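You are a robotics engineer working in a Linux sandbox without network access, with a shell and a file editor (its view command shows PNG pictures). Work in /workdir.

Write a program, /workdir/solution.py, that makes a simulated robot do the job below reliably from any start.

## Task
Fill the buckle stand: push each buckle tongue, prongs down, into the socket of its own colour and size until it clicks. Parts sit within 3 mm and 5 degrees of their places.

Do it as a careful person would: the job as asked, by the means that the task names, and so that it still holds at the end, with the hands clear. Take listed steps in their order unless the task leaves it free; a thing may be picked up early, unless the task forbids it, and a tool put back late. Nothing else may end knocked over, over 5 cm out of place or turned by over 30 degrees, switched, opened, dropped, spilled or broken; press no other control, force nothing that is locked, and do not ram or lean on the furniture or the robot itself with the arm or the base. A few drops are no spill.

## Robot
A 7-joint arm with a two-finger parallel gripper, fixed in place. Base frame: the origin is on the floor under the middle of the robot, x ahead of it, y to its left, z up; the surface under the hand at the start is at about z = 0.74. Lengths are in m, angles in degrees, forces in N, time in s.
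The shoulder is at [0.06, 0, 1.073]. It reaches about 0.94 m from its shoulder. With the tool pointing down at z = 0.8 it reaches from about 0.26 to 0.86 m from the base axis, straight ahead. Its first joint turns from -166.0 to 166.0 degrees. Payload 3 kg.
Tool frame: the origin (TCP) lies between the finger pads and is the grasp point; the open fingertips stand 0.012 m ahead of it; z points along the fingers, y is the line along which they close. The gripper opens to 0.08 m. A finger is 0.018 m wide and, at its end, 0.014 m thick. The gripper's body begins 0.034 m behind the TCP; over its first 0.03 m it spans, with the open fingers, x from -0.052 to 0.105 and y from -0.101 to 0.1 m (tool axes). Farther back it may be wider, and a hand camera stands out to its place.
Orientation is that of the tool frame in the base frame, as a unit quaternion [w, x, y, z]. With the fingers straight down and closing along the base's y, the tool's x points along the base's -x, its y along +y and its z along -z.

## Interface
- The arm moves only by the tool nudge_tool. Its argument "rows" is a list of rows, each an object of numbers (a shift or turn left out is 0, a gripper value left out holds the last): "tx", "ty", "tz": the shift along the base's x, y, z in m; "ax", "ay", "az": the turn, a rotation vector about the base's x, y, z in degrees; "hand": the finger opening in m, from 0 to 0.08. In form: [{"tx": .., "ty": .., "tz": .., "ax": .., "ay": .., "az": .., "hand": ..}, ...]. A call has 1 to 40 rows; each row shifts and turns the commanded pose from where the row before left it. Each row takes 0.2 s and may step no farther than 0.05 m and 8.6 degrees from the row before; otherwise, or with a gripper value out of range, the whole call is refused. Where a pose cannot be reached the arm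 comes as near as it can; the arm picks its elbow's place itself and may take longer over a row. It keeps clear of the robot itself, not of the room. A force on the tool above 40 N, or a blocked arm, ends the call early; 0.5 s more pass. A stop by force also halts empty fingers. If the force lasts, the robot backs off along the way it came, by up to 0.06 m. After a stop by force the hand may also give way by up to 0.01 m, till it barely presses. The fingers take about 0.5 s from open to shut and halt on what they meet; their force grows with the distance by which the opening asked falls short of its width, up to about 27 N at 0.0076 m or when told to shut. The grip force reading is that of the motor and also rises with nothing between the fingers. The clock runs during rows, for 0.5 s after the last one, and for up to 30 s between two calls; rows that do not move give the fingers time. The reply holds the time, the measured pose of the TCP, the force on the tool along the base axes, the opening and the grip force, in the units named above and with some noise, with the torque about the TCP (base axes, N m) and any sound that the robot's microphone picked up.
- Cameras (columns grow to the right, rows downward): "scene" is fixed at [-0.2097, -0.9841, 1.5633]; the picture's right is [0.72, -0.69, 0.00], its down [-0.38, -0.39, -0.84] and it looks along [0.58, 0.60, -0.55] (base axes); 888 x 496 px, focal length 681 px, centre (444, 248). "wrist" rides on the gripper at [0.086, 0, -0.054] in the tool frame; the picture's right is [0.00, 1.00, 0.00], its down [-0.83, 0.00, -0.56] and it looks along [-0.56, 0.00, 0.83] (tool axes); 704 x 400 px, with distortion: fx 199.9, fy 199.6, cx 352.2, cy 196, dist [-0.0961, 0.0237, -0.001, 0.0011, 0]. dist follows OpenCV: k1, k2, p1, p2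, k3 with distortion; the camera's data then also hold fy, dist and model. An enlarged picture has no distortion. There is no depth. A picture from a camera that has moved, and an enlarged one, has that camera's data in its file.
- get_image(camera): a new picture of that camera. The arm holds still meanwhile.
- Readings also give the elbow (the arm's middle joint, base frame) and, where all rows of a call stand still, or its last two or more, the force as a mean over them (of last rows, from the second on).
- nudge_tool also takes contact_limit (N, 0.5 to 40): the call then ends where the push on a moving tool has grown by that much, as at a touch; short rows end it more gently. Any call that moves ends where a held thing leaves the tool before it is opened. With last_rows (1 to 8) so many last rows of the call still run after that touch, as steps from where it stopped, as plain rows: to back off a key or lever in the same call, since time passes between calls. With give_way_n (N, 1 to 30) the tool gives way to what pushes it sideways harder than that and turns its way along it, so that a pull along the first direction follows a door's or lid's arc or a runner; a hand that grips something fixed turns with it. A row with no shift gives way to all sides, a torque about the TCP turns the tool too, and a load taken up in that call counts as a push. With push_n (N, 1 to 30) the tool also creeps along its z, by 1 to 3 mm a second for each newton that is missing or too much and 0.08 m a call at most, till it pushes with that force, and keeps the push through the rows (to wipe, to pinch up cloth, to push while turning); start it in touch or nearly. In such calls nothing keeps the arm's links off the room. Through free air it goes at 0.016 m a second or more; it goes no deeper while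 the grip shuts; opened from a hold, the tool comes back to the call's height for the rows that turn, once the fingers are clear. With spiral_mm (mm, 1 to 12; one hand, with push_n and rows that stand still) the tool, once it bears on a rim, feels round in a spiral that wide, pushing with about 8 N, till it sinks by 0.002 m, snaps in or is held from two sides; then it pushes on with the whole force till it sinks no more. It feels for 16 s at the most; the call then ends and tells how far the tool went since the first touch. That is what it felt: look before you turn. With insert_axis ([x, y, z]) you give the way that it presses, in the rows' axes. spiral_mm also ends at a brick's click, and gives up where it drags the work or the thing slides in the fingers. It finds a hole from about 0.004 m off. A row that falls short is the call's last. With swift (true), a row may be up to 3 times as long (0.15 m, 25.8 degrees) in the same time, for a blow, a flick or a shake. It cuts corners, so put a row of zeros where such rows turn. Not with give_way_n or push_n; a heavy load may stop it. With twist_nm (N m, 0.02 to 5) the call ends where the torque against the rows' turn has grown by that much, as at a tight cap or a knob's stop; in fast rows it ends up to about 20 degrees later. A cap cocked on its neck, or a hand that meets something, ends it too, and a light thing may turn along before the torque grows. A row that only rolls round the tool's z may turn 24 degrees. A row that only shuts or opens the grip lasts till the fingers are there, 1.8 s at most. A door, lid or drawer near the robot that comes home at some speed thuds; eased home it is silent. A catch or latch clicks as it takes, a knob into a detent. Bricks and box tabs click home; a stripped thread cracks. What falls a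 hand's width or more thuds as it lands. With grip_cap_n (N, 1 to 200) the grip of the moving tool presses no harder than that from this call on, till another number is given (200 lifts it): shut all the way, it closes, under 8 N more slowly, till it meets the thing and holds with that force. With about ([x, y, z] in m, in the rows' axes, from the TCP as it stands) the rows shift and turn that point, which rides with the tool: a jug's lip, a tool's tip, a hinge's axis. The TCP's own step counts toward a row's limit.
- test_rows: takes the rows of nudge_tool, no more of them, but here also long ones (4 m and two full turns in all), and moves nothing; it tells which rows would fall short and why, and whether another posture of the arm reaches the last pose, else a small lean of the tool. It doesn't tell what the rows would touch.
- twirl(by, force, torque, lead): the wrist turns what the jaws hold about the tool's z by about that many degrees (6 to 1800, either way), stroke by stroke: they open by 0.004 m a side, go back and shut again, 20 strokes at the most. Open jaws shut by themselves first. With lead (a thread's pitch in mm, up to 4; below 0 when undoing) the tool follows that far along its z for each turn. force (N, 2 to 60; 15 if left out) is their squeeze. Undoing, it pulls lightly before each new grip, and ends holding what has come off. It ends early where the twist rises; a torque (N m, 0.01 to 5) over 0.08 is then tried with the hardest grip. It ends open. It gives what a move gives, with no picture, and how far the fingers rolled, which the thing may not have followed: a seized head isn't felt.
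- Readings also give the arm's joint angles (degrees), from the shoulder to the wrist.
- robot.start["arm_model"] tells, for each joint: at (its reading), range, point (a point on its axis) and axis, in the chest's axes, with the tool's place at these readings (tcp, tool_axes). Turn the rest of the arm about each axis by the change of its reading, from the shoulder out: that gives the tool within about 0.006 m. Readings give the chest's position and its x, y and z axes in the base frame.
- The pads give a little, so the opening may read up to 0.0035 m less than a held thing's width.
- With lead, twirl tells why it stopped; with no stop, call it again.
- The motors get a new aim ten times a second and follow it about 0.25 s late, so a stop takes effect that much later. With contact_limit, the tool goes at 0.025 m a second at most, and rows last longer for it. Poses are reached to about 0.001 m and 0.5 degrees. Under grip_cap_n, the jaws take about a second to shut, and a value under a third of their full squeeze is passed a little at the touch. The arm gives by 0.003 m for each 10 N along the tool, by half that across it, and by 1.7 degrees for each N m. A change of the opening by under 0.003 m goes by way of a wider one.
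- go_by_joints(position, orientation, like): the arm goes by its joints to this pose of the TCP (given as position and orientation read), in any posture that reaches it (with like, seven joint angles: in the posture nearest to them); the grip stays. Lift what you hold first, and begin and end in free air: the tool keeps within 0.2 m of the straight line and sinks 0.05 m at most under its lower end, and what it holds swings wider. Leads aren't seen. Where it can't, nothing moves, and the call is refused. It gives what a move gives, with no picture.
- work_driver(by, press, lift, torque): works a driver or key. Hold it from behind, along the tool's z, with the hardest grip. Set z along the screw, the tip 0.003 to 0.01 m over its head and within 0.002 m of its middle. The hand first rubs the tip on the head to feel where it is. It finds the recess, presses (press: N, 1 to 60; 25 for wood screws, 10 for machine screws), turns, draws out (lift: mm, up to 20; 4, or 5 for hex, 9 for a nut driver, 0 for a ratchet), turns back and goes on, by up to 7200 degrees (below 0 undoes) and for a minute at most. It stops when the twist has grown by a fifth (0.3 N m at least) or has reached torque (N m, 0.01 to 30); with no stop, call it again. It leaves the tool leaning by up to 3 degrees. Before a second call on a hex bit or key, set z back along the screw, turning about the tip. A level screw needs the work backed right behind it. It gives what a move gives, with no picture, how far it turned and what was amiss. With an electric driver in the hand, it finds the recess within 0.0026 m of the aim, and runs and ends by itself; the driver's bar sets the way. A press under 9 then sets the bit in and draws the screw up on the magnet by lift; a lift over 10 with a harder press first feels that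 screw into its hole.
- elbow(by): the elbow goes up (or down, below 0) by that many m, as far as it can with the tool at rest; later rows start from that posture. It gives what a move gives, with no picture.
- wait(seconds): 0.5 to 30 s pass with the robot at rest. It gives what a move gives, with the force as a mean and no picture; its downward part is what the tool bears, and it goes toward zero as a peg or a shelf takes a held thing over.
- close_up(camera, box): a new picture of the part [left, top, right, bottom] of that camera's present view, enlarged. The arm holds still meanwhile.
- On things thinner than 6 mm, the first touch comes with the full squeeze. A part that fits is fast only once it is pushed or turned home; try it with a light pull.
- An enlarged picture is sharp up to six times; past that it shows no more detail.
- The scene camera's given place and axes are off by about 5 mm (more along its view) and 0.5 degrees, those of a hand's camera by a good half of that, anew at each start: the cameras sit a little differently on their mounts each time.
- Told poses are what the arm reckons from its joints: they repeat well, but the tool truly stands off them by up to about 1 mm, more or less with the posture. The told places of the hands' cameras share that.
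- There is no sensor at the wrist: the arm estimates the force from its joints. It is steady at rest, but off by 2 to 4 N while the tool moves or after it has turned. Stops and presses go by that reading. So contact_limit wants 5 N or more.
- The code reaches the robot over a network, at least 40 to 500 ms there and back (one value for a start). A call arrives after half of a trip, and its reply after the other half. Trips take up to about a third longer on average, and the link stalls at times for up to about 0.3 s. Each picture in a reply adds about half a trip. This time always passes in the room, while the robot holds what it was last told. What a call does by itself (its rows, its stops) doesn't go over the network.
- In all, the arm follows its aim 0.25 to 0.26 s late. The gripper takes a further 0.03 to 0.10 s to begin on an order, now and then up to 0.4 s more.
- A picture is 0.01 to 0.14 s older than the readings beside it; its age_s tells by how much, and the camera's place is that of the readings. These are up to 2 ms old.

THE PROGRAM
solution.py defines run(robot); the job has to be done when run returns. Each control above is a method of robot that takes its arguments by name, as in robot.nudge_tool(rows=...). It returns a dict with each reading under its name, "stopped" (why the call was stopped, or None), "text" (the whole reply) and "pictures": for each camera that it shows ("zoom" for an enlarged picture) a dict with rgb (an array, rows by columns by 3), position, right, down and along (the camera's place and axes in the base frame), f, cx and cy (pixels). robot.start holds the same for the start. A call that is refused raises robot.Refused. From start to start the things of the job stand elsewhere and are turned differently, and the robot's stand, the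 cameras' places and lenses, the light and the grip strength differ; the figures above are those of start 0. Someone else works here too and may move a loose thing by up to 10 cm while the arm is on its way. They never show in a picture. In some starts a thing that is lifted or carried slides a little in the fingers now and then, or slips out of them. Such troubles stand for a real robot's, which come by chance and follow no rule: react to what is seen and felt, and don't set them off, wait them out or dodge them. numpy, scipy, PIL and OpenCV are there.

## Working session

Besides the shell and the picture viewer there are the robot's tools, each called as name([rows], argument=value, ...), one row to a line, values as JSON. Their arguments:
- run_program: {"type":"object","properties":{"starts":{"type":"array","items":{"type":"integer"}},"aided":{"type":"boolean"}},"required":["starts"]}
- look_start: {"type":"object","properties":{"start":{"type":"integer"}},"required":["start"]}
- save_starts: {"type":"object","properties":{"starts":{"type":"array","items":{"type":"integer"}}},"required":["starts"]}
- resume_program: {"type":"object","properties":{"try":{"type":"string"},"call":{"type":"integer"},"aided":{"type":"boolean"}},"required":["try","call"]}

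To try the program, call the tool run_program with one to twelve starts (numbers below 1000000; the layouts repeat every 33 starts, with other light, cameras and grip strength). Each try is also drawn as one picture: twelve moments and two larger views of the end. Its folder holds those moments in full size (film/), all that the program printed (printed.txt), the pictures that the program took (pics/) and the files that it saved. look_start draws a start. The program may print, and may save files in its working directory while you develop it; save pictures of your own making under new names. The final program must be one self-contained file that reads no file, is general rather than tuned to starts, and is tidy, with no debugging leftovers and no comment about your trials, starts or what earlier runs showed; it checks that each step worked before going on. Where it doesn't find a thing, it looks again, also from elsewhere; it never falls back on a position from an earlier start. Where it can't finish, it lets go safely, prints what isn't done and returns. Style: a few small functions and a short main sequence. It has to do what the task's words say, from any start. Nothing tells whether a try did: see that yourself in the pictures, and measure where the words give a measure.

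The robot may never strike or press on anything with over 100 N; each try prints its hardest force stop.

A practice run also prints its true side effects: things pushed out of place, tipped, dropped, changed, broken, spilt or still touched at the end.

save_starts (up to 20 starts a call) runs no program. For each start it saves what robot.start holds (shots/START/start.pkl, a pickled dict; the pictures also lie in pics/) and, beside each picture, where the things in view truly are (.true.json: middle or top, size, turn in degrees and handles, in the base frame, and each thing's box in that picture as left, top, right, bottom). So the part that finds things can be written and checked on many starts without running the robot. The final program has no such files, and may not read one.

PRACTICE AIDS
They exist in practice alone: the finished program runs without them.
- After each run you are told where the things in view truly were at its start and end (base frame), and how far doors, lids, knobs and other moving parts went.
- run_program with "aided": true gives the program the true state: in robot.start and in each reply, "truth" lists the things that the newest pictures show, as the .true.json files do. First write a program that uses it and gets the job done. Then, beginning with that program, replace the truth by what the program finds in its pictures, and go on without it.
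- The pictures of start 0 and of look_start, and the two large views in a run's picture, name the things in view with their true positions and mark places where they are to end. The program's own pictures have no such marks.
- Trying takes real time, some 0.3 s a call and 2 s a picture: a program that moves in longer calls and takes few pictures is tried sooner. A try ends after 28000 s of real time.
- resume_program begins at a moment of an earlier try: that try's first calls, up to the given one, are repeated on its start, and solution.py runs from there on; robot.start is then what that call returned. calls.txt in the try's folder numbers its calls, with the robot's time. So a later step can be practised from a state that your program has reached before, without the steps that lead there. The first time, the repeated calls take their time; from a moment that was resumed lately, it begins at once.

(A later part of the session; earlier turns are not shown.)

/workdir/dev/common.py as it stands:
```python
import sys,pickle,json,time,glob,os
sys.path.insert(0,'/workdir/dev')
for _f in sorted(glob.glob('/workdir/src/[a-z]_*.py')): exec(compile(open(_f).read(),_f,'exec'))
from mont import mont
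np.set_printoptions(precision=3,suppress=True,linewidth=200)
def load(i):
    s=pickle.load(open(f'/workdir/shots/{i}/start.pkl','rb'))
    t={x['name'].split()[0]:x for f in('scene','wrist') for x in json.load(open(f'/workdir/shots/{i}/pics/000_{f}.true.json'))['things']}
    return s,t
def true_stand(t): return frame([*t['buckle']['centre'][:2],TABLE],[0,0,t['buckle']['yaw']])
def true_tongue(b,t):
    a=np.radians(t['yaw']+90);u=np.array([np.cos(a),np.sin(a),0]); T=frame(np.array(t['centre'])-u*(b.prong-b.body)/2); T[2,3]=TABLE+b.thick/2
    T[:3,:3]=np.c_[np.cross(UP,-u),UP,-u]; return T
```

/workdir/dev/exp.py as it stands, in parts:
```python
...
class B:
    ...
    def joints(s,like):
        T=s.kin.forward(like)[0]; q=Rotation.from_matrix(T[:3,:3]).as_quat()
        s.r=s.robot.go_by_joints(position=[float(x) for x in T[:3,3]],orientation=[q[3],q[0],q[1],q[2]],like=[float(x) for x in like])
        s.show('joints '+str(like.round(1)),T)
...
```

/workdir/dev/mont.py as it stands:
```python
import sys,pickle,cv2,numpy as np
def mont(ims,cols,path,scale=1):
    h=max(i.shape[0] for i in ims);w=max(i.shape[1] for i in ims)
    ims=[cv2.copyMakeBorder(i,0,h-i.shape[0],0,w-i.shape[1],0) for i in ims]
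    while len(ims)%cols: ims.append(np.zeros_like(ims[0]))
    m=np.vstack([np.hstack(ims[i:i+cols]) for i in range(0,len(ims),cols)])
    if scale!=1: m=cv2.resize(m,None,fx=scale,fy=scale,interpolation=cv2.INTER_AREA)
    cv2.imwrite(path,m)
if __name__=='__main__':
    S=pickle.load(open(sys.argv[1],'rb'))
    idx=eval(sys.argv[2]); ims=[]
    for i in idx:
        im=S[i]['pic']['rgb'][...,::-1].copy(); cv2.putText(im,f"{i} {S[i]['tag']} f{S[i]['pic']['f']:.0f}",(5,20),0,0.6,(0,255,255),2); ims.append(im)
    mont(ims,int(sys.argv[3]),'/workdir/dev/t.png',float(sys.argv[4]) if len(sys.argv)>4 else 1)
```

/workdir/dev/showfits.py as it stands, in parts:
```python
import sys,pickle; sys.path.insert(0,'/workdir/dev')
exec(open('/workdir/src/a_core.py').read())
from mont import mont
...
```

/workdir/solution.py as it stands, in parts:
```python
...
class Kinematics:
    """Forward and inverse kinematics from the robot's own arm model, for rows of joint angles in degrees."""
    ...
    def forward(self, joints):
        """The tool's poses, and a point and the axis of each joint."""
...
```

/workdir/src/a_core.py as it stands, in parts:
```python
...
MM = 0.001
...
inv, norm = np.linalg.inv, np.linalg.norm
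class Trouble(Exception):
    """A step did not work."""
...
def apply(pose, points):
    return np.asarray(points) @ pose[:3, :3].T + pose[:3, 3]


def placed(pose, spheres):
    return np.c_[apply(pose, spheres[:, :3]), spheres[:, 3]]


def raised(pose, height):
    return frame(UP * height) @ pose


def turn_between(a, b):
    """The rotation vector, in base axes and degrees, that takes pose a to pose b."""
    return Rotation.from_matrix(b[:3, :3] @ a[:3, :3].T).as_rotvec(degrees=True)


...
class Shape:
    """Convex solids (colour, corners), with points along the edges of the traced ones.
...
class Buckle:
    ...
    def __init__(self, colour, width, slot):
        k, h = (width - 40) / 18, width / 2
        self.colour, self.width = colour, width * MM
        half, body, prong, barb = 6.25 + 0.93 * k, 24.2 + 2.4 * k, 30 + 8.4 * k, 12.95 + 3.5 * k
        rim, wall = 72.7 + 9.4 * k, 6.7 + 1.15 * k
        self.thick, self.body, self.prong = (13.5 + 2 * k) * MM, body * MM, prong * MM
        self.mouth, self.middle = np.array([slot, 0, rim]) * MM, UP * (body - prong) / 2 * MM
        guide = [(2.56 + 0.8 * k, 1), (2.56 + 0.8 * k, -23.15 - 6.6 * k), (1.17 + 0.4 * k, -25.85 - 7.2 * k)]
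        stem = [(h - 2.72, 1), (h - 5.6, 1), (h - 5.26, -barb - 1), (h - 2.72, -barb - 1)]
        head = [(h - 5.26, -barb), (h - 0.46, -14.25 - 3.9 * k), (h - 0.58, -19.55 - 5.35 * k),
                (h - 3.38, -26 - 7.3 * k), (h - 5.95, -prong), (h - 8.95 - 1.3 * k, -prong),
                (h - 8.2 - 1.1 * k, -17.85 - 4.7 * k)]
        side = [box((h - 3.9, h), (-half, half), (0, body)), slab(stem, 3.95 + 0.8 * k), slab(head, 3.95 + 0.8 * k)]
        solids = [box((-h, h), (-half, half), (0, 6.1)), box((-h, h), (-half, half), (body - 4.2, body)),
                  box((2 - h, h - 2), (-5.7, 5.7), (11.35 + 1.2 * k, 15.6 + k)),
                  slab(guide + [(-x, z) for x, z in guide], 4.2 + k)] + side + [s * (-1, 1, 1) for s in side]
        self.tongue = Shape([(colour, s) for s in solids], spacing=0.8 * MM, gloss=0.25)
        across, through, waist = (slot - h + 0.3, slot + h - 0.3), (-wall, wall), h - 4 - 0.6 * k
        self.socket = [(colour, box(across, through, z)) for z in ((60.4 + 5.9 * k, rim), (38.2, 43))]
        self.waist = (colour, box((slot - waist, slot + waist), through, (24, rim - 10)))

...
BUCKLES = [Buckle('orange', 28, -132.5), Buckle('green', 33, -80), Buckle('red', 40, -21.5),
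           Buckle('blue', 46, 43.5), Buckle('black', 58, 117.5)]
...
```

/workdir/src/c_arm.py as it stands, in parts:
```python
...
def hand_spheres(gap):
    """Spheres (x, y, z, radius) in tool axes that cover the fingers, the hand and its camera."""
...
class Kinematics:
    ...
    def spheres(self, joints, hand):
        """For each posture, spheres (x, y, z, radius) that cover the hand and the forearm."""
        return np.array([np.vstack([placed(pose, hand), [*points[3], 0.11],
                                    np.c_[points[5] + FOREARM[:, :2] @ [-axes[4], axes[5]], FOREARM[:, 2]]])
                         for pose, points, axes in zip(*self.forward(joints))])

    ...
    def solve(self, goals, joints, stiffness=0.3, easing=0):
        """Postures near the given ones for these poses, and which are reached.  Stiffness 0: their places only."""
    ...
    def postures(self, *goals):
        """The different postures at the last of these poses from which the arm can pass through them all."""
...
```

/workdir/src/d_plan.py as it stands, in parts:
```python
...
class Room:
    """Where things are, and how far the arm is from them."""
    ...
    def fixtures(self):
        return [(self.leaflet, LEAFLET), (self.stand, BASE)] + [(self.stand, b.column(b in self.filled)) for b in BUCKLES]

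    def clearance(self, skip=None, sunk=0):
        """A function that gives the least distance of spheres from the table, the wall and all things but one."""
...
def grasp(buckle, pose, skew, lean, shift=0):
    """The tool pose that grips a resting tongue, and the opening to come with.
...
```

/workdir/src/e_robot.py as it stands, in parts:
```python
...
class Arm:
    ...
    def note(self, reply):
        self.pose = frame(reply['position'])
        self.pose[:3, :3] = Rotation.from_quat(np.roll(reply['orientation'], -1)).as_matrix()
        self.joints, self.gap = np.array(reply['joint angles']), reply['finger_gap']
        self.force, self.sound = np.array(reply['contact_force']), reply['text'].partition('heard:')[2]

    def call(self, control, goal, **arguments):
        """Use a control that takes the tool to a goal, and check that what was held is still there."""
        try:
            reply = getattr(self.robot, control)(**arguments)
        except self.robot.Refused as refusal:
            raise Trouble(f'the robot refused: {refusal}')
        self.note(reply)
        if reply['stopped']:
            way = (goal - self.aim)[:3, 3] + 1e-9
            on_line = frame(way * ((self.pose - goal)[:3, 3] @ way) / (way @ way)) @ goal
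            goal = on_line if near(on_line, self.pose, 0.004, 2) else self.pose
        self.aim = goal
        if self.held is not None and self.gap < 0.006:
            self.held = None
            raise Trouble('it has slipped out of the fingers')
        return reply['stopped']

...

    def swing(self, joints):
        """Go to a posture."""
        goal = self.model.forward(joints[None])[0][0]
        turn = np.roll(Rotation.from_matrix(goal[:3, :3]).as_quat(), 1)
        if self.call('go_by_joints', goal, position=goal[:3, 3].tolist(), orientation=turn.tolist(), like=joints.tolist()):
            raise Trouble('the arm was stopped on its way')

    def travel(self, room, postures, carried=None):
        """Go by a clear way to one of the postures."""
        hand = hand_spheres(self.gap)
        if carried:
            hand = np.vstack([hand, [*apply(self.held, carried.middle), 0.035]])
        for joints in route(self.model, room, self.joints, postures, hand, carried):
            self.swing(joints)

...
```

View /workdir/start0/pics/000_scene.png

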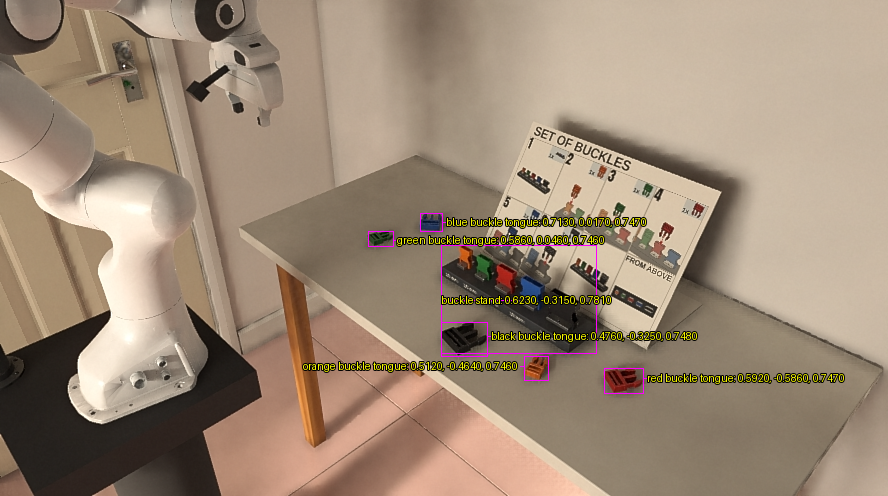

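```bash
cd /workdir && cat src/[a-z]_*.py > solution.py && cat >> solution.py <<'EOF'

np.set_printoptions(precision=3, suppress=True, linewidth=220)
import pickle
def run(robot):
    s=pickle.load(open('/workdir/shots/4/start.pkl','rb')) if 'arm_model' not in robot.start else robot.start
    k=Kinematics(s)
    q0=np.array(robot.start['joint angles']); print('at',q0)
    def go(q,like=True):
        q=np.array(q,float); g=k.forward(q[None])[0][0]; t=np.roll(Rotation.from_matrix(g[:3,:3]).as_quat(),1)
        try:
            r=robot.go_by_joints(position=g[:3,3].tolist(),orientation=t.tolist(),**({'like':q.tolist()} if like else {}))
            print('ok ',q,'->',r['joint angles'],g[:3,3],r['stopped']); return True
        except robot.Refused as e:
            print('REF',q,g[:3,3],e); return False
    for q in ([89.5,20.5,-80,148.8,147,-19.5,-130.7],[26.4,10.2,-46.8,147,122,5,-42],q0+[0,0,0,0,0,0,5],q0+[5,0,0,0,0,0,0],q0+[0,0,0,-5,0,0,0],[30,-3,-58,152,130,14,-59],[6,8,-40,147,119,21,-24],[76,24,-78,150,153,23,-132],[70,10,-78,150,140,-15,-110],[60,20,-60,140,130,-15,-110],[60,20,-60,140,130,5,-110],[60,20,-60,140,130,15,-110]):
        if go(q):
            print('   back',end=' ')
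            if not go(q0): print('cannot go back'); 
EOF
python - <<'EOF'
import pickle
s=pickle.load(open('/workdir/shots/4/start.pkl','rb'))
print(s.keys()); print(s['arm_model']); print(s['chest position'], s['chest axes'])
EOF
```

```text
dict_keys(['stopped', 'text', 'clock', 'position', 'orientation', 'contact_force', 'torque', 'finger_gap', 'grip_force', 'joint angles', 'elbow', 'chest position', 'chest axes', 'pictures', 'arm_model'])
{'at': [-15.72, -28.58, -17.59, 148.71, -9.69, 59.11, -26.28], 'range': [[-164.0, 164.0], [-99.0, 99.0], [-164.0, 164.0], [6.0, 174.0], [-164.0, 164.0], [-33.0, 179.0], [-209.0, 119.0]], 'point': [[0.06, 0.0, 0.0], [0.06, 0.0, 0.0], [-0.0855, 0.041, 0.2775], [-0.0258, -0.0017, 0.3151], [0.301, -0.1785, 0.1877], [0.301, -0.1785, 0.1877], [0.3799, -0.2174, 0.0807]], 'axis': [[0.0, 0.0, 1.0], [0.271, 0.9626, 0.0], [-0.4605, 0.1296, 0.8781], [0.5137, 0.8457, 0.1445], [0.7695, -0.3797, -0.5135], [0.4425, 0.8968, 0.0001], [-0.0001, 0.0001, -1.0]], 'slides': [False, False, False, False, False, False, False], 'tcp': [0.3799, -0.2174, -0.0193], 'tool_axes': [[-1.0, -0.0003, 0.0001], [-0.0003, 1.0, 0.0002], [-0.0001, 0.0001, -1.0]]}
[-0.0001, -0.0001, 1.0729] [[1.0, 0.0, 0.0], [0.0, 1.0, 0.0], [0.0, 0.0, 1.0]]
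```

resume_program(try="011_start4", call=114)

```text
start 4: the program ran to its end; ended at 178 s after 18 calls; force stops 0; side effects: buckle red is still touched; picture: runs/012_start4/film.png
truly, at the start (base frame, m): buckle stand middle [0.566, -0.121, 0.781], turned -99.0 degrees; orange buckle tongue middle [0.384, -0.437, 0.746], turned -61.0 degrees; green buckle tongue middle [0.427, 0.169, 0.746], turned -95.0 degrees; red buckle tongue middle [0.571, -0.415, 0.747], turned -88.0 degrees; blue buckle tongue middle [0.606, 0.206, 0.747], turned -113.0 degrees; black buckle tongue middle [0.438, -0.06, 0.748], turned -81.0 degrees; leaflet middle [0.753, -0.125, 0.873], turned -88.0 degrees
truly, at the end (base frame, m): buckle stand middle [0.566, -0.121, 0.781], turned -99.0 degrees; orange buckle tongue middle [0.587, 0.01, 0.805], turned 80.0 degrees; green buckle tongue middle [0.578, -0.041, 0.807], turned 80.0 degrees; red buckle tongue middle [0.414, -0.15, 0.876], turned 27.0 degrees; black buckle tongue middle [0.438, -0.06, 0.748], turned -81.0 degrees; leaflet middle [0.753, -0.125, 0.873], turned -88.0 degrees
at [ 62.3 -10.  -74.9 149.9 129.4 -13.3 -80.8]
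REF [  89.5   20.5  -80.   148.8  147.   -19.5 -130.7] [ 0.397 -0.088  0.915] it found no way there; nothing moved
REF [ 26.4  10.2 -46.8 147.  122.    5.  -42. ] [ 0.429 -0.225  0.868] it found no way there; nothing moved
ok  [ 62.3 -10.  -74.9 149.9 129.4 -13.3 -75.8] -> [62.0, -9.6, -75.0, 149.5, 131.3, -13.0, -78.3] [ 0.407 -0.153  0.901] None
   back ok  [ 62.3 -10.  -74.9 149.9 129.4 -13.3 -80.8] -> [61.2, -9.7, -73.7, 150.2, 128.9, -13.0, -80.0] [ 0.407 -0.153  0.901] None
ok  [ 67.3 -10.  -74.9 149.9 129.4 -13.3 -80.8] -> [66.2, -10.0, -73.5, 150.4, 127.7, -13.1, -78.6] [ 0.419 -0.122  0.901] None
   back ok  [ 62.3 -10.  -74.9 149.9 129.4 -13.3 -80.8] -> [61.3, -10.0, -73.4, 150.6, 127.0, -13.3, -78.0] [ 0.407 -0.153  0.901] None
ok  [ 62.3 -10.  -74.9 144.9 129.4 -13.3 -80.8] -> [62.3, -10.6, -74.1, 145.8, 125.0, -13.7, -76.0] [ 0.445 -0.166  0.929] None
   back ok  [ 62.3 -10.  -74.9 149.9 129.4 -13.3 -80.8] -> [61.7, -10.5, -73.3, 151.0, 124.5, -13.5, -75.3] [ 0.407 -0.153  0.901] None
ok  [ 30.  -3. -58. 152. 130.  14. -59.] -> [29.4, -3.2, -57.6, 152.1, 130.5, 14.1, -59.6] [ 0.426 -0.216  0.892] None
   back ok  [ 62.3 -10.  -74.9 149.9 129.4 -13.3 -80.8] -> [62.1, -11.3, -73.7, 151.3, 123.2, -13.9, -74.1] [ 0.407 -0.153  0.901] None
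REF [  6.   8. -40. 147. 119.  21. -24.] [ 0.43  -0.277  0.872] it found no way there; nothing moved
ok  [  76.   24.  -78.  150.  153.   23. -132.] -> [77.9, 27.6, -78.8, 150.6, 150.6, 24.9, -126.9] [ 0.499 -0.091  0.879] None
   back ok  [ 62.3 -10.  -74.9 149.9 129.4 -13.3 -80.8] -> [62.6, -11.2, -74.1, 151.1, 123.4, -14.2, -74.2] [ 0.407 -0.153  0.901] None
ok  [  70.   10.  -78.  150.  140.  -15. -110.] -> [69.9, 8.8, -76.2, 151.2, 133.3, -15.8, -102.0] [ 0.376 -0.165  0.897] None
   back ok  [ 62.3 -10.  -74.9 149.9 129.4 -13.3 -80.8] -> [62.1, -10.9, -73.7, 151.1, 123.8, -13.7, -74.6] [ 0.407 -0.153  0.901] None
REF [  60.   20.  -60.  140.  130.  -15. -110.] [ 0.474 -0.148  0.918] it found no way there; nothing moved
REF [  60.   20.  -60.  140.  130.    5. -110.] [ 0.53  -0.099  0.893] it found no way there; nothing moved
REF [  60.   20.  -60.  140.  130.   15. -110.] [ 0.554 -0.069  0.889] it found no way there; nothing moved
```

```bash
cd /workdir && cat > dev/t7.py <<'EOF'
exec(open('/workdir/dev/common.py').read())
s,t=load(4); k=Kinematics(s)
q0=np.array([62.3,-10,-74.9,149.9,129.4,-13.3,-80.8])
def seg(p,a,b): u=np.clip((p-a)@(b-a)/((b-a)@(b-a)),0,1); return norm(p-a-u[:,None]*(b-a),axis=1)
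for tag,q in [('REF',[89.5,20.5,-80,148.8,147,-19.5,-130.7]),('REF',[26.4,10.2,-46.8,147,122,5,-42]),('ok',[30,-3,-58,152,130,14,-59]),('REF',[6,8,-40,147,119,21,-24]),('ok',[76,24,-78,150,153,23,-132]),('ok',[70,10,-78,150,140,-15,-110]),('REF',[60,20,-60,140,130,-15,-110]),('REF',[60,20,-60,140,130,5,-110]),('REF',[60,20,-60,140,130,15,-110])]:
    Q=np.linspace(q0,q,21); P,pts,ax=k.forward(Q); p=P[:,:3,3]
    print(tag,q,'sink %.3f'%(min(p[0,2],p[-1,2])-p[:,2].min()),'off %.3f'%seg(p,p[0],p[-1]).max(),'len %.3f'%norm(p[0]-p[-1]),'turn %.0f'%norm(turn_between(P[0],P[-1])),'elbow',pts[0,3],pts[-1,3],'dq',np.abs(Q[-1]-Q[0]).round())
EOF
python dev/t7.py
```

```text
REF [89.5, 20.5, -80, 148.8, 147, -19.5, -130.7] sink 0.003 off 0.009 len 0.067 turn 67 elbow [ 0.115 -0.067  1.388] [0.142 0.123 1.364] dq [27. 30.  5.  1. 18.  6. 50.]
REF [26.4, 10.2, -46.8, 147, 122, 5, -42] sink 0.000 off 0.021 len 0.082 turn 31 elbow [ 0.115 -0.067  1.388] [ 0.187 -0.004  1.374] dq [36. 20. 28.  3.  7. 18. 39.]
ok [30, -3, -58, 152, 130, 14, -59] sink 0.000 off 0.003 len 0.066 turn 36 elbow [ 0.115 -0.067  1.388] [ 0.118 -0.047  1.391] dq [32.  7. 17.  2.  1. 27. 22.]
REF [6, 8, -40, 147, 119, 21, -24] sink 0.000 off 0.024 len 0.129 turn 59 elbow [ 0.115 -0.067  1.388] [ 0.171 -0.042  1.377] dq [56. 18. 35.  3. 10. 34. 57.]
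ok [76, 24, -78, 150, 153, 23, -132] sink 0.002 off 0.011 len 0.113 turn 59 elbow [ 0.115 -0.067  1.388] [0.173 0.12  1.355] dq [14. 34.  3.  0. 24. 36. 51.]
ok [70, 10, -78, 150, 140, -15, -110] sink 0.002 off 0.004 len 0.033 turn 35 elbow [ 0.115 -0.067  1.388] [0.16  0.04  1.381] dq [ 8. 20.  3.  0. 11.  2. 29.]
REF [60, 20, -60, 140, 130, -15, -110] sink 0.000 off 0.014 len 0.070 turn 56 elbow [ 0.115 -0.067  1.388] [0.195 0.091 1.356] dq [ 2. 30. 15. 10.  1.  2. 29.]
REF [60, 20, -60, 140, 130, 5, -110] sink 0.000 off 0.021 len 0.134 turn 55 elbow [ 0.115 -0.067  1.388] [0.195 0.091 1.356] dq [ 2. 30. 15. 10.  1. 18. 29.]
REF [60, 20, -60, 140, 130, 15, -110] sink 0.000 off 0.024 len 0.170 turn 57 elbow [ 0.115 -0.067  1.388] [0.195 0.091 1.356] dq [ 2. 30. 15. 10.  1. 28. 29.]
```

```bash
cd /workdir && cat src/[a-z]_*.py > solution.py && cat >> solution.py <<'EOF'

np.set_printoptions(precision=3, suppress=True, linewidth=220)
import pickle
def run(robot):
    s=pickle.load(open('/workdir/shots/4/start.pkl','rb')) if 'arm_model' not in robot.start else robot.start
    k=Kinematics(s)
    q0=np.array(robot.start['joint angles']); print('at',q0); cur=[q0]
    def go(q,depth=0):
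        q=np.array(q,float); g=k.forward(q[None])[0][0]; t=np.roll(Rotation.from_matrix(g[:3,:3]).as_quat(),1)
        try:
            r=robot.go_by_joints(position=g[:3,3].tolist(),orientation=t.tolist(),like=q.tolist())
            print(' '*depth,'ok ',q.round(),'->',r['joint angles'],r['clock'],r['stopped']); cur[0]=np.array(r['joint angles']); return True
        except robot.Refused as e:
            print(' '*depth,'REF',q.round(),e)
            return depth<3 and go((cur[0]+q)/2,depth+1) and go(q,depth+1)
    for q in ([89.5,20.5,-80,148.8,147,-19.5,-130.7],[26.4,10.2,-46.8,147,122,5,-42],[6,8,-40,147,119,21,-24],[60,20,-60,140,130,-15,-110],[60,20,-60,140,130,15,-110]):
        print('GOAL',q)
        go(q); print('BACK'); go(q0)
EOF
```

```text
(no output)
```

resume_program(try="011_start4", call=114)

```text
start 4: the program ran to its end; ended at 193 s after 30 calls; force stops 0; side effects: buckle red is still touched; picture: runs/013_start4/film.png
truly, at the start (base frame, m): buckle stand middle [0.566, -0.121, 0.781], turned -99.0 degrees; orange buckle tongue middle [0.384, -0.437, 0.746], turned -61.0 degrees; green buckle tongue middle [0.427, 0.169, 0.746], turned -95.0 degrees; red buckle tongue middle [0.571, -0.415, 0.747], turned -88.0 degrees; blue buckle tongue middle [0.606, 0.206, 0.747], turned -113.0 degrees; black buckle tongue middle [0.438, -0.06, 0.748], turned -81.0 degrees; leaflet middle [0.753, -0.125, 0.873], turned -88.0 degrees
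truly, at the end (base frame, m): buckle stand middle [0.566, -0.121, 0.781], turned -99.0 degrees; orange buckle tongue middle [0.587, 0.01, 0.805], turned 80.0 degrees; green buckle tongue middle [0.578, -0.041, 0.807], turned 80.0 degrees; red buckle tongue middle [0.415, -0.148, 0.874], turned 27.0 degrees; black buckle tongue middle [0.438, -0.06, 0.748], turned -81.0 degrees; leaflet middle [0.753, -0.125, 0.873], turned -88.0 degrees
AL [26.4, 10.2, -46.8, 147, 122, 5, -42]
 REF [ 26.  10. -47. 147. 122.   5. -42.] it found no way there; nothing moved
  ok  [ 45.   0. -62. 148. 127.  -4. -63.] -> [49.1, 0.1, -65.8, 148.2, 126.0, -4.2, -61.8] 165.3 None
  ok  [ 26.  10. -47. 147. 122.   5. -42.] -> [26.4, 10.4, -46.9, 146.8, 123.5, 4.9, -43.4] 166.9 None
BACK
 REF [ 62. -10. -75. 150. 129. -13. -81.] it found no way there; nothing moved
  ok  [ 44.   0. -61. 148. 126.  -4. -62.] -> [32.6, 0.3, -49.2, 148.1, 127.8, -4.3, -63.5] 168.7 None
  ok  [ 62. -10. -75. 150. 129. -13. -81.] -> [60.9, -10.5, -72.4, 151.4, 123.5, -13.3, -73.9] 170.5 None
GOAL [6, 8, -40, 147, 119, 21, -24]
 REF [  6.   8. -40. 147. 119.  21. -24.] it found no way there; nothing moved
  ok  [ 33.  -1. -56. 149. 121.   4. -49.] -> [30.6, -1.0, -53.4, 149.3, 120.3, 4.1, -47.8] 172.7 None
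  ok  [  6.   8. -40. 147. 119.  21. -24.] -> [5.4, 7.9, -39.4, 147.0, 119.1, 20.9, -24.3] 174.5 None
BACK
 REF [ 62. -10. -75. 150. 129. -13. -81.] it found no way there; nothing moved
  ok  [ 34.  -1. -57. 148. 124.   4. -53.] -> [12.5, -0.7, -35.7, 148.5, 124.2, 4.0, -52.2] 176.6 None
  ok  [ 62. -10. -75. 150. 129. -13. -81.] -> [61.4, -10.4, -73.0, 151.2, 123.9, -13.5, -74.2] 179.6 None
GOAL [60, 20, -60, 140, 130, -15, -110]
 REF [  60.   20.  -60.  140.  130.  -15. -110.] it found no way there; nothing moved
  ok  [ 61.   5. -66. 146. 127. -14. -92.] -> [57.1, 3.3, -61.5, 147.5, 118.2, -15.2, -82.8] 181.4 None
  ok  [  60.   20.  -60.  140.  130.  -15. -110.] -> [59.8, 19.3, -58.7, 141.4, 124.0, -15.3, -103.2] 182.8 None
BACK
 REF [ 62. -10. -75. 150. 129. -13. -81.] it found no way there; nothing moved
  ok  [ 61.   5. -67. 146. 127. -14. -92.] -> [61.3, 3.9, -66.2, 146.7, 122.3, -14.7, -87.2] 184.6 None
  ok  [ 62. -10. -75. 150. 129. -13. -81.] -> [63.1, -10.4, -75.4, 150.2, 127.6, -13.5, -79.0] 186.0 None
GOAL [60, 20, -60, 140, 130, 15, -110]
 REF [  60.   20.  -60.  140.  130.   15. -110.] it found no way there; nothing moved
  ok  [ 62.   5. -68. 145. 129.   1. -94.] -> [59.3, 4.8, -65.6, 144.8, 129.9, 0.6, -96.0] 187.7 None
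  ok  [  60.   20.  -60.  140.  130.   15. -110.] -> [60.4, 20.2, -60.4, 140.1, 129.4, 15.1, -109.0] 189.2 None
BACK
 REF [ 62. -10. -75. 150. 129. -13. -81.] it found no way there; nothing moved
  ok  [ 61.   5. -68. 145. 129.   1. -95.] -> [58.1, 4.5, -64.8, 144.8, 130.5, 0.8, -96.7] 190.9 None
  ok  [ 62. -10. -75. 150. 129. -13. -81.] -> [61.1, -10.9, -72.2, 151.9, 121.2, -13.6, -71.4] 192.4 None
```

```bash
cd /workdir && cp -r src /tmp/src_v1 && python - <<'EOF'
import re
def sub(f,a,b):
    s=open(f).read(); assert s.count(a)==1,(f,a,s.count(a)); open(f,'w').write(s.replace(a,b))
sub('src/a_core.py',"        self.tongue = Shape([(colour, s) for s in solids], spacing=0.8 * MM, gloss=0.25)\n",
"        solids = [(colour, s * (1 - 0.55 / width)) for s in solids]  # rounded edges make the outline a little smaller\n"
"        self.tongue = Shape(solids, spacing=0.8 * MM, gloss=0.25)\n")
sub('src/e_robot.py','''        try:
            reply = getattr(self.robot, control)(**arguments)
        except self.robot.Refused as refusal:
            raise Trouble(f'the robot refused: {refusal}')
        self.note(reply)
''','''        reply = getattr(self.robot, control)(**arguments)
        self.note(reply)
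''')
sub('src/e_robot.py','''    def swing(self, joints):
        """Go to a posture."""
        goal = self.model.forward(joints[None])[0][0]
        turn = np.roll(Rotation.from_matrix(goal[:3, :3]).as_quat(), 1)
        if self.call('go_by_joints', goal, position=goal[:3, 3].tolist(), orientation=turn.tolist(), like=joints.tolist()):
            raise Trouble('the arm was stopped on its way')
''','''    def swing(self, joints):
        """Go to a posture, in two halves if the whole step is refused."""
        goal = self.model.forward(joints[None])[0][0]
        turn = np.roll(Rotation.from_matrix(goal[:3, :3]).as_quat(), 1)
        try:
            if self.call('go_by_joints', goal, position=goal[:3, 3].tolist(), orientation=turn.tolist(),
                         like=joints.tolist()):
                raise Trouble('the arm was stopped on its way')
        except self.robot.Refused as refusal:
            if np.abs(joints - self.joints).max() < 8:
                raise Trouble(f'the robot refused: {refusal}')
            self.swing((self.joints + joints) / 2)
            self.swing(joints)
''')
EOF
grep -E "^(28|30) " /tmp/p.txt; cat dev/plotlay.py; cat dev/t3.py
```

```text
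28 orange 0.4s pick sk0 op46 cl96 45 n5 h0.28 dq64 q[ 1 17 -10 145 66 53 22 | ins(3) n6 h0.12 dq220 q[ 100 10 -39 146 -137 19 -199 
28 green 0.4s pick sk0 op51 cl31 45 n5 h0.11 dq182 q[ 84 12 -6 155 -117 36 -16 | ins(3) n5 h0.13 dq182 q[ 74 5 -19 149 -147 20 -198 
28 red 0.9s pick sk0 op74 cl12 38 n7 h0.13 dq164 q[ 10 27 -0 126 -131 14 -34 | ins(2) n6 h0.18 dq135 q[ -56 65 80 164 -153 58 101 
28 blue 0.4s pick sk0 op64 cl79 45 n4 h0.12 dq136 q[ 78 26 4 131 -91 41 -35 | ins(1) n6 h0.18 dq149 q[ -70 69 80 162 -142 48 81 
28 black 1.2s pick sk0 op76 cl21 45 n4 h0.12 dq132 q[ 24 22 27 139 -10 67 9 | LAY 0.38 n5 h0.11 dq49 | pick sk0 op76 cl106 45 n3 h0.07 dq109 q[ -3 36 2 112 49 61 37 | ins(1) n7 h0.15 dq187 q[ -81 66 80 158 -138 36 71 
30 orange 0.4s pick sk0 op46 cl18 45 n4 h0.22 dq143 q[-82 44 -6 99 93 31 58 | ins(5) n7 h0.16 dq190 q[ -59 24 -12 124 116 23 -132 
30 green 0.4s pick sk0 op51 cl106 45 n7 h0.12 dq256 q[ -52 14 7 151 -140 33 -16 | ins(4) n7 h0.13 dq264 q[ -50 21 -15 127 124 21 -136 
30 red 2.0s FAIL the hand cannot get at the tongue
30 blue 1.0s pick sk0 op64 cl23 45 n6 h0.21 dq127 q[-29 65 -4 54 -3 105 -9 | LAY 0.04 n3 h0.11 dq20 | pick sk0 op64 cl34 45 n4 h0.07 dq143 q[ -64 37 32 120 -139 26 -48 | ins(2) n9 h0.18 dq278 q[ -7 21 -43 133 139 19 -133 
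30 black 0.4s pick sk0 op76 cl65 45 n5 h0.13 dq175 q[-78 33 -5 118 109 29 42 | ins(2) n5 h0.15 dq167 q[ 16 25 -56 133 143 16 -125 
import json,numpy as np,cv2
S=1600
im=np.full((800,1700,3),255,np.uint8)
def P(v,u): return (int(850-v*S),int(450-u*S))
col=dict(orange=(0,128,255),green=(0,160,0),red=(0,0,220),blue=(255,0,0),black=(0,0,0))
cv2.rectangle(im,P(.165,.04),P(-.165,-.04),(80,80,80),2)
for i in range(33):
    t={x['name'].split()[0]:x for f in('scene','wrist') for x in json.load(open(f'shots/{i}/pics/000_{f}.true.json'))['things']}
    c=np.array(t['buckle']['centre'][:2]); yaw=np.radians(t['buckle']['yaw']+90)
    if np.cos(yaw-np.arctan2(c[1],c[0]))<0: yaw+=np.pi
    u=np.array([np.cos(yaw),np.sin(yaw)]);v=np.array([-u[1],u[0]])
    for k,x in t.items():
        p=np.array(x['centre'][:2])-c; a=np.radians(x['yaw']+90); d=np.array([np.cos(a),np.sin(a)])
        if k in col:
            cv2.arrowedLine(im,P((p-d*.025)@v,(p-d*.025)@u),P((p+d*.025)@v,(p+d*.025)@u),col[k],2); cv2.putText(im,str(i),P((p-d*.03)@v,(p-d*.03)@u),0,.4,col[k])
        if k=='leaflet':
            n=np.array([-d[1],d[0]]); a=p-d*.0965+n*.21;b=p-d*.0965-n*.21
            cv2.line(im,P(a@v,a@u),P(b@v,b@u),(150,150,150),2)
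cv2.imwrite('dev/t.png',im)
exec(open('/workdir/dev/common.py').read())
res=pickle.load(open('dev/leaflets.pkl','rb'))
for i in [4,28,2,14]:
    s,t=load(i); k=Kinematics(s); room=Room(true_stand(t),res[i])
    for b in BUCKLES:
      for lean in (45,38,32,52):
        L=true_tongue(b,t[b.colour]); held=inv(grasp(b,L,0,lean)[0])@L; seat=room.seat(b,held); tool=seat@inv(held)
        out=[]
        for back in (0,.04,.07):
            front=raised(seat@frame(seat[:3,:3].T@(tool[:3,2]*(-back,-back,0)/norm(tool[:2,2]))),b.prong+.008)@inv(held)
            out.append(len(k.postures(tool,raised(tool,.05),front)))
        print(i,b.colour,lean,norm(tool[:2,3]-[.06,0]).round(2),out,np.round(k.postures(tool)[:2]).tolist())
i=30; s,t=load(i); k=Kinematics(s); room=Room(true_stand(t),res[i]); b=BUCKLES[2]; L=true_tongue(b,t['red']); room.filled=BUCKLES[:2]; print(apply(inv(room.leaflet),L[:3,3]))
cl=room.clearance(b,.02)
for lean in (60,52,45,38,32,25):
  row=[]
  for skew in range(-75,76,5):
    tool,size=grasp(b,L,skew,lean); h=hand_spheres(min(.08,size+PLAY)); ps=k.postures(tool,raised(tool,.05))
    row.append('%4d'%(1000*max(cl(k.spheres(k.solve(tool,np.array(ps))[0],h)))) if ps else '   .')
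  print(lean,*row)
```

```bash
cd /workdir && cat > dev/t8.py <<'EOF'
exec(open('/workdir/dev/common.py').read())
res=pickle.load(open('dev/leaflets.pkl','rb'))
i=30; s,t=load(i); k=Kinematics(s); room=Room(true_stand(t),res[i]); b=BUCKLES[2]; L=true_tongue(b,t['red']); room.filled=BUCKLES[:2]
for c in BUCKLES[2:]: room.loose[c]=true_tongue(c,t[c.colour])
print(t['red']['centre'],t['red']['yaw'],apply(inv(room.leaflet),apply(L,b.middle)),apply(inv(room.stand),apply(L,b.middle)),turn_between(room.leaflet,L), norm(L[:2,3]-[.06,0]))
cl=room.clearance(b,.02)
print('   ',*['%5d'%x for x in range(-180,180,15)])
print('op ',*['%5d'%(1000*grasp(b,L,x,0)[1]) for x in range(-180,180,15)])
for lean in (60,52,45,38,32,25,15,0,-15,-25,-35,-45):
  row=[]
  for skew in range(-180,180,15):
    tool,size=grasp(b,L,skew,lean); h=hand_spheres(min(.08,size)); ps=k.postures(tool,raised(tool,.05))
    row.append('%5d'%(1000*max(cl(k.spheres(k.solve(tool,np.array(ps))[0],h)))) if ps else '    .')
  print('%3d'%lean,*row)
EOF
python dev/t8.py
```

```text
[0.315, -0.832, 0.747] -162.0 [0.272 0.042 0.007] [-0.274 -0.156  0.007] [-76.573 -48.782 -22.732] 0.8673009601864197
     -180  -165  -150  -135  -120  -105   -90   -75   -60   -45   -30   -15     0    15    30    45    60    75    90   105   120   135   150   165
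op     57    62    68    79    81    78    71    78    81    79    68    62    57    62    68    79    81    78    71    78    81    79    68    62
 60     .     .     .     .     .     .     .     .     .   -66   -57   -44   -21   -10    -2     0     .     .     .     .     .     .     .     .
 52     .     .     .     .     .     .     .     .     .   -62   -53   -44   -21    -9    -2     0     .     .     .     .     .     .     .     .
 45     .     .     .     .     .     .     .     .     .   -59   -48   -44   -23    -9    -3     .     .     .     .     .     .     .     .     .
 38     .     .     .     .     .     .     .     .     .     .   -46   -45   -24   -11    -4     .     .     .     .     .     .     .     .     .
 32     .     .     .     .     .     .     .     .     .     .   -47   -44   -27    -7    -5     .     .     .     .     .     .     .     .     .
 25     .     .     .     .     .     .     .     .     .     .   -44   -43   -30   -10     .     .     .     .     .     .     .     .     .     .
 15     .     .     .     .     .     .     .     .     .     .     .     .     .     .     .     .     .     .     .     .     .     .     .     .
  0     .     .     .     .     .     .     .     .     .     .     .     .     .     .     .     .     .     .     .     .     .     .     .     .
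-15     .     .     .     .     .     .     .     .     .     .     .     .     .     .     .     .     .     .     .     .     .     .     .     .
-25   -30   -10    -6     .     .     .     .     .     .     .     .     .     .     .     .     .     .     .     .     .     .     .   -44   -43
-35   -26    -8    -5     .     .     .     .     .     .     .     .     .     .     .     .     .     .     .     .     .     .     .   -46   -44
-45   -23    -9    -4     .     .     .     .     .     .     .     .     .     .     .     .     .     .     .     .     .     .   -59   -48   -44
```

View /workdir/shots/30/pics/000_scene.png

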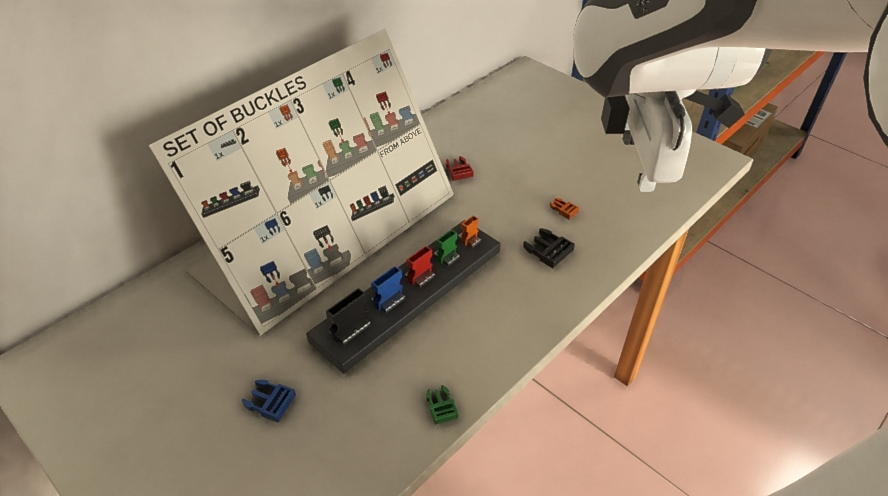

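```bash
cd /workdir && cat >> dev/t8.py <<'EOF'
ims=[]
for skew,lean in ((30,45),(45,52),(40,50),(60,60)):
    tool,size=grasp(b,L,skew,lean); h=hand_spheres(min(.08,size)); ps=k.postures(tool,raised(tool,.05))
    im=np.full((600,600,3),255,np.uint8); P=lambda p:(int(300-(p[1]+.75)*1100),int(300-(p[0]-.3)*1100))
    for pose,c in room.fixtures()+[(room.loose[x],x.tongue.corners) for x in room.loose]+[(L,s[1]) for s in b.tongue.solids]:
        cv2.polylines(im,[cv2.convexHull(np.array([P(p) for p in apply(pose,c)]))],True,(0,0,0))
    sp=k.spheres(k.solve(tool,np.array(ps))[0],h)[0] if ps else placed(tool,h)
    for i,x in enumerate(sp):
        c=cl(x[None]); cv2.circle(im,P(x),int(x[3]*1100),(0,0,255) if c<.008 else (200,160,0))
        if c<.01: print(skew,lean,i,(h[i]*1e3).round() if i<len(h) else 'arm',round(c*1e3),apply(inv(room.leaflet),x[:3]))
    cv2.putText(im,f'{skew} {lean} {np.round(ps[:1])}',(5,20),0,.5,(0,0,0)); ims.append(im)
mont(ims,2,'dev/t.png')
EOF
python dev/t8.py | tail -n +16
```

```text
30 45 5 [  0. -41.   1.  10.] 6 [0.226 0.023 0.016]
30 45 6 [  0. -51. -22.  12.] -3 [0.216 0.007 0.032]
45 52 5 [  0. -47.   1.  10.] 6 [0.226 0.023 0.015]
45 52 6 [  0. -57. -22.  12.] 0 [0.222 0.003 0.03 ]
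40 50 5 [  0. -46.   1.  10.] 6 [0.226 0.028 0.015]
40 50 6 [  0. -56. -22.  12.] -3 [0.219 0.008 0.03 ]
```

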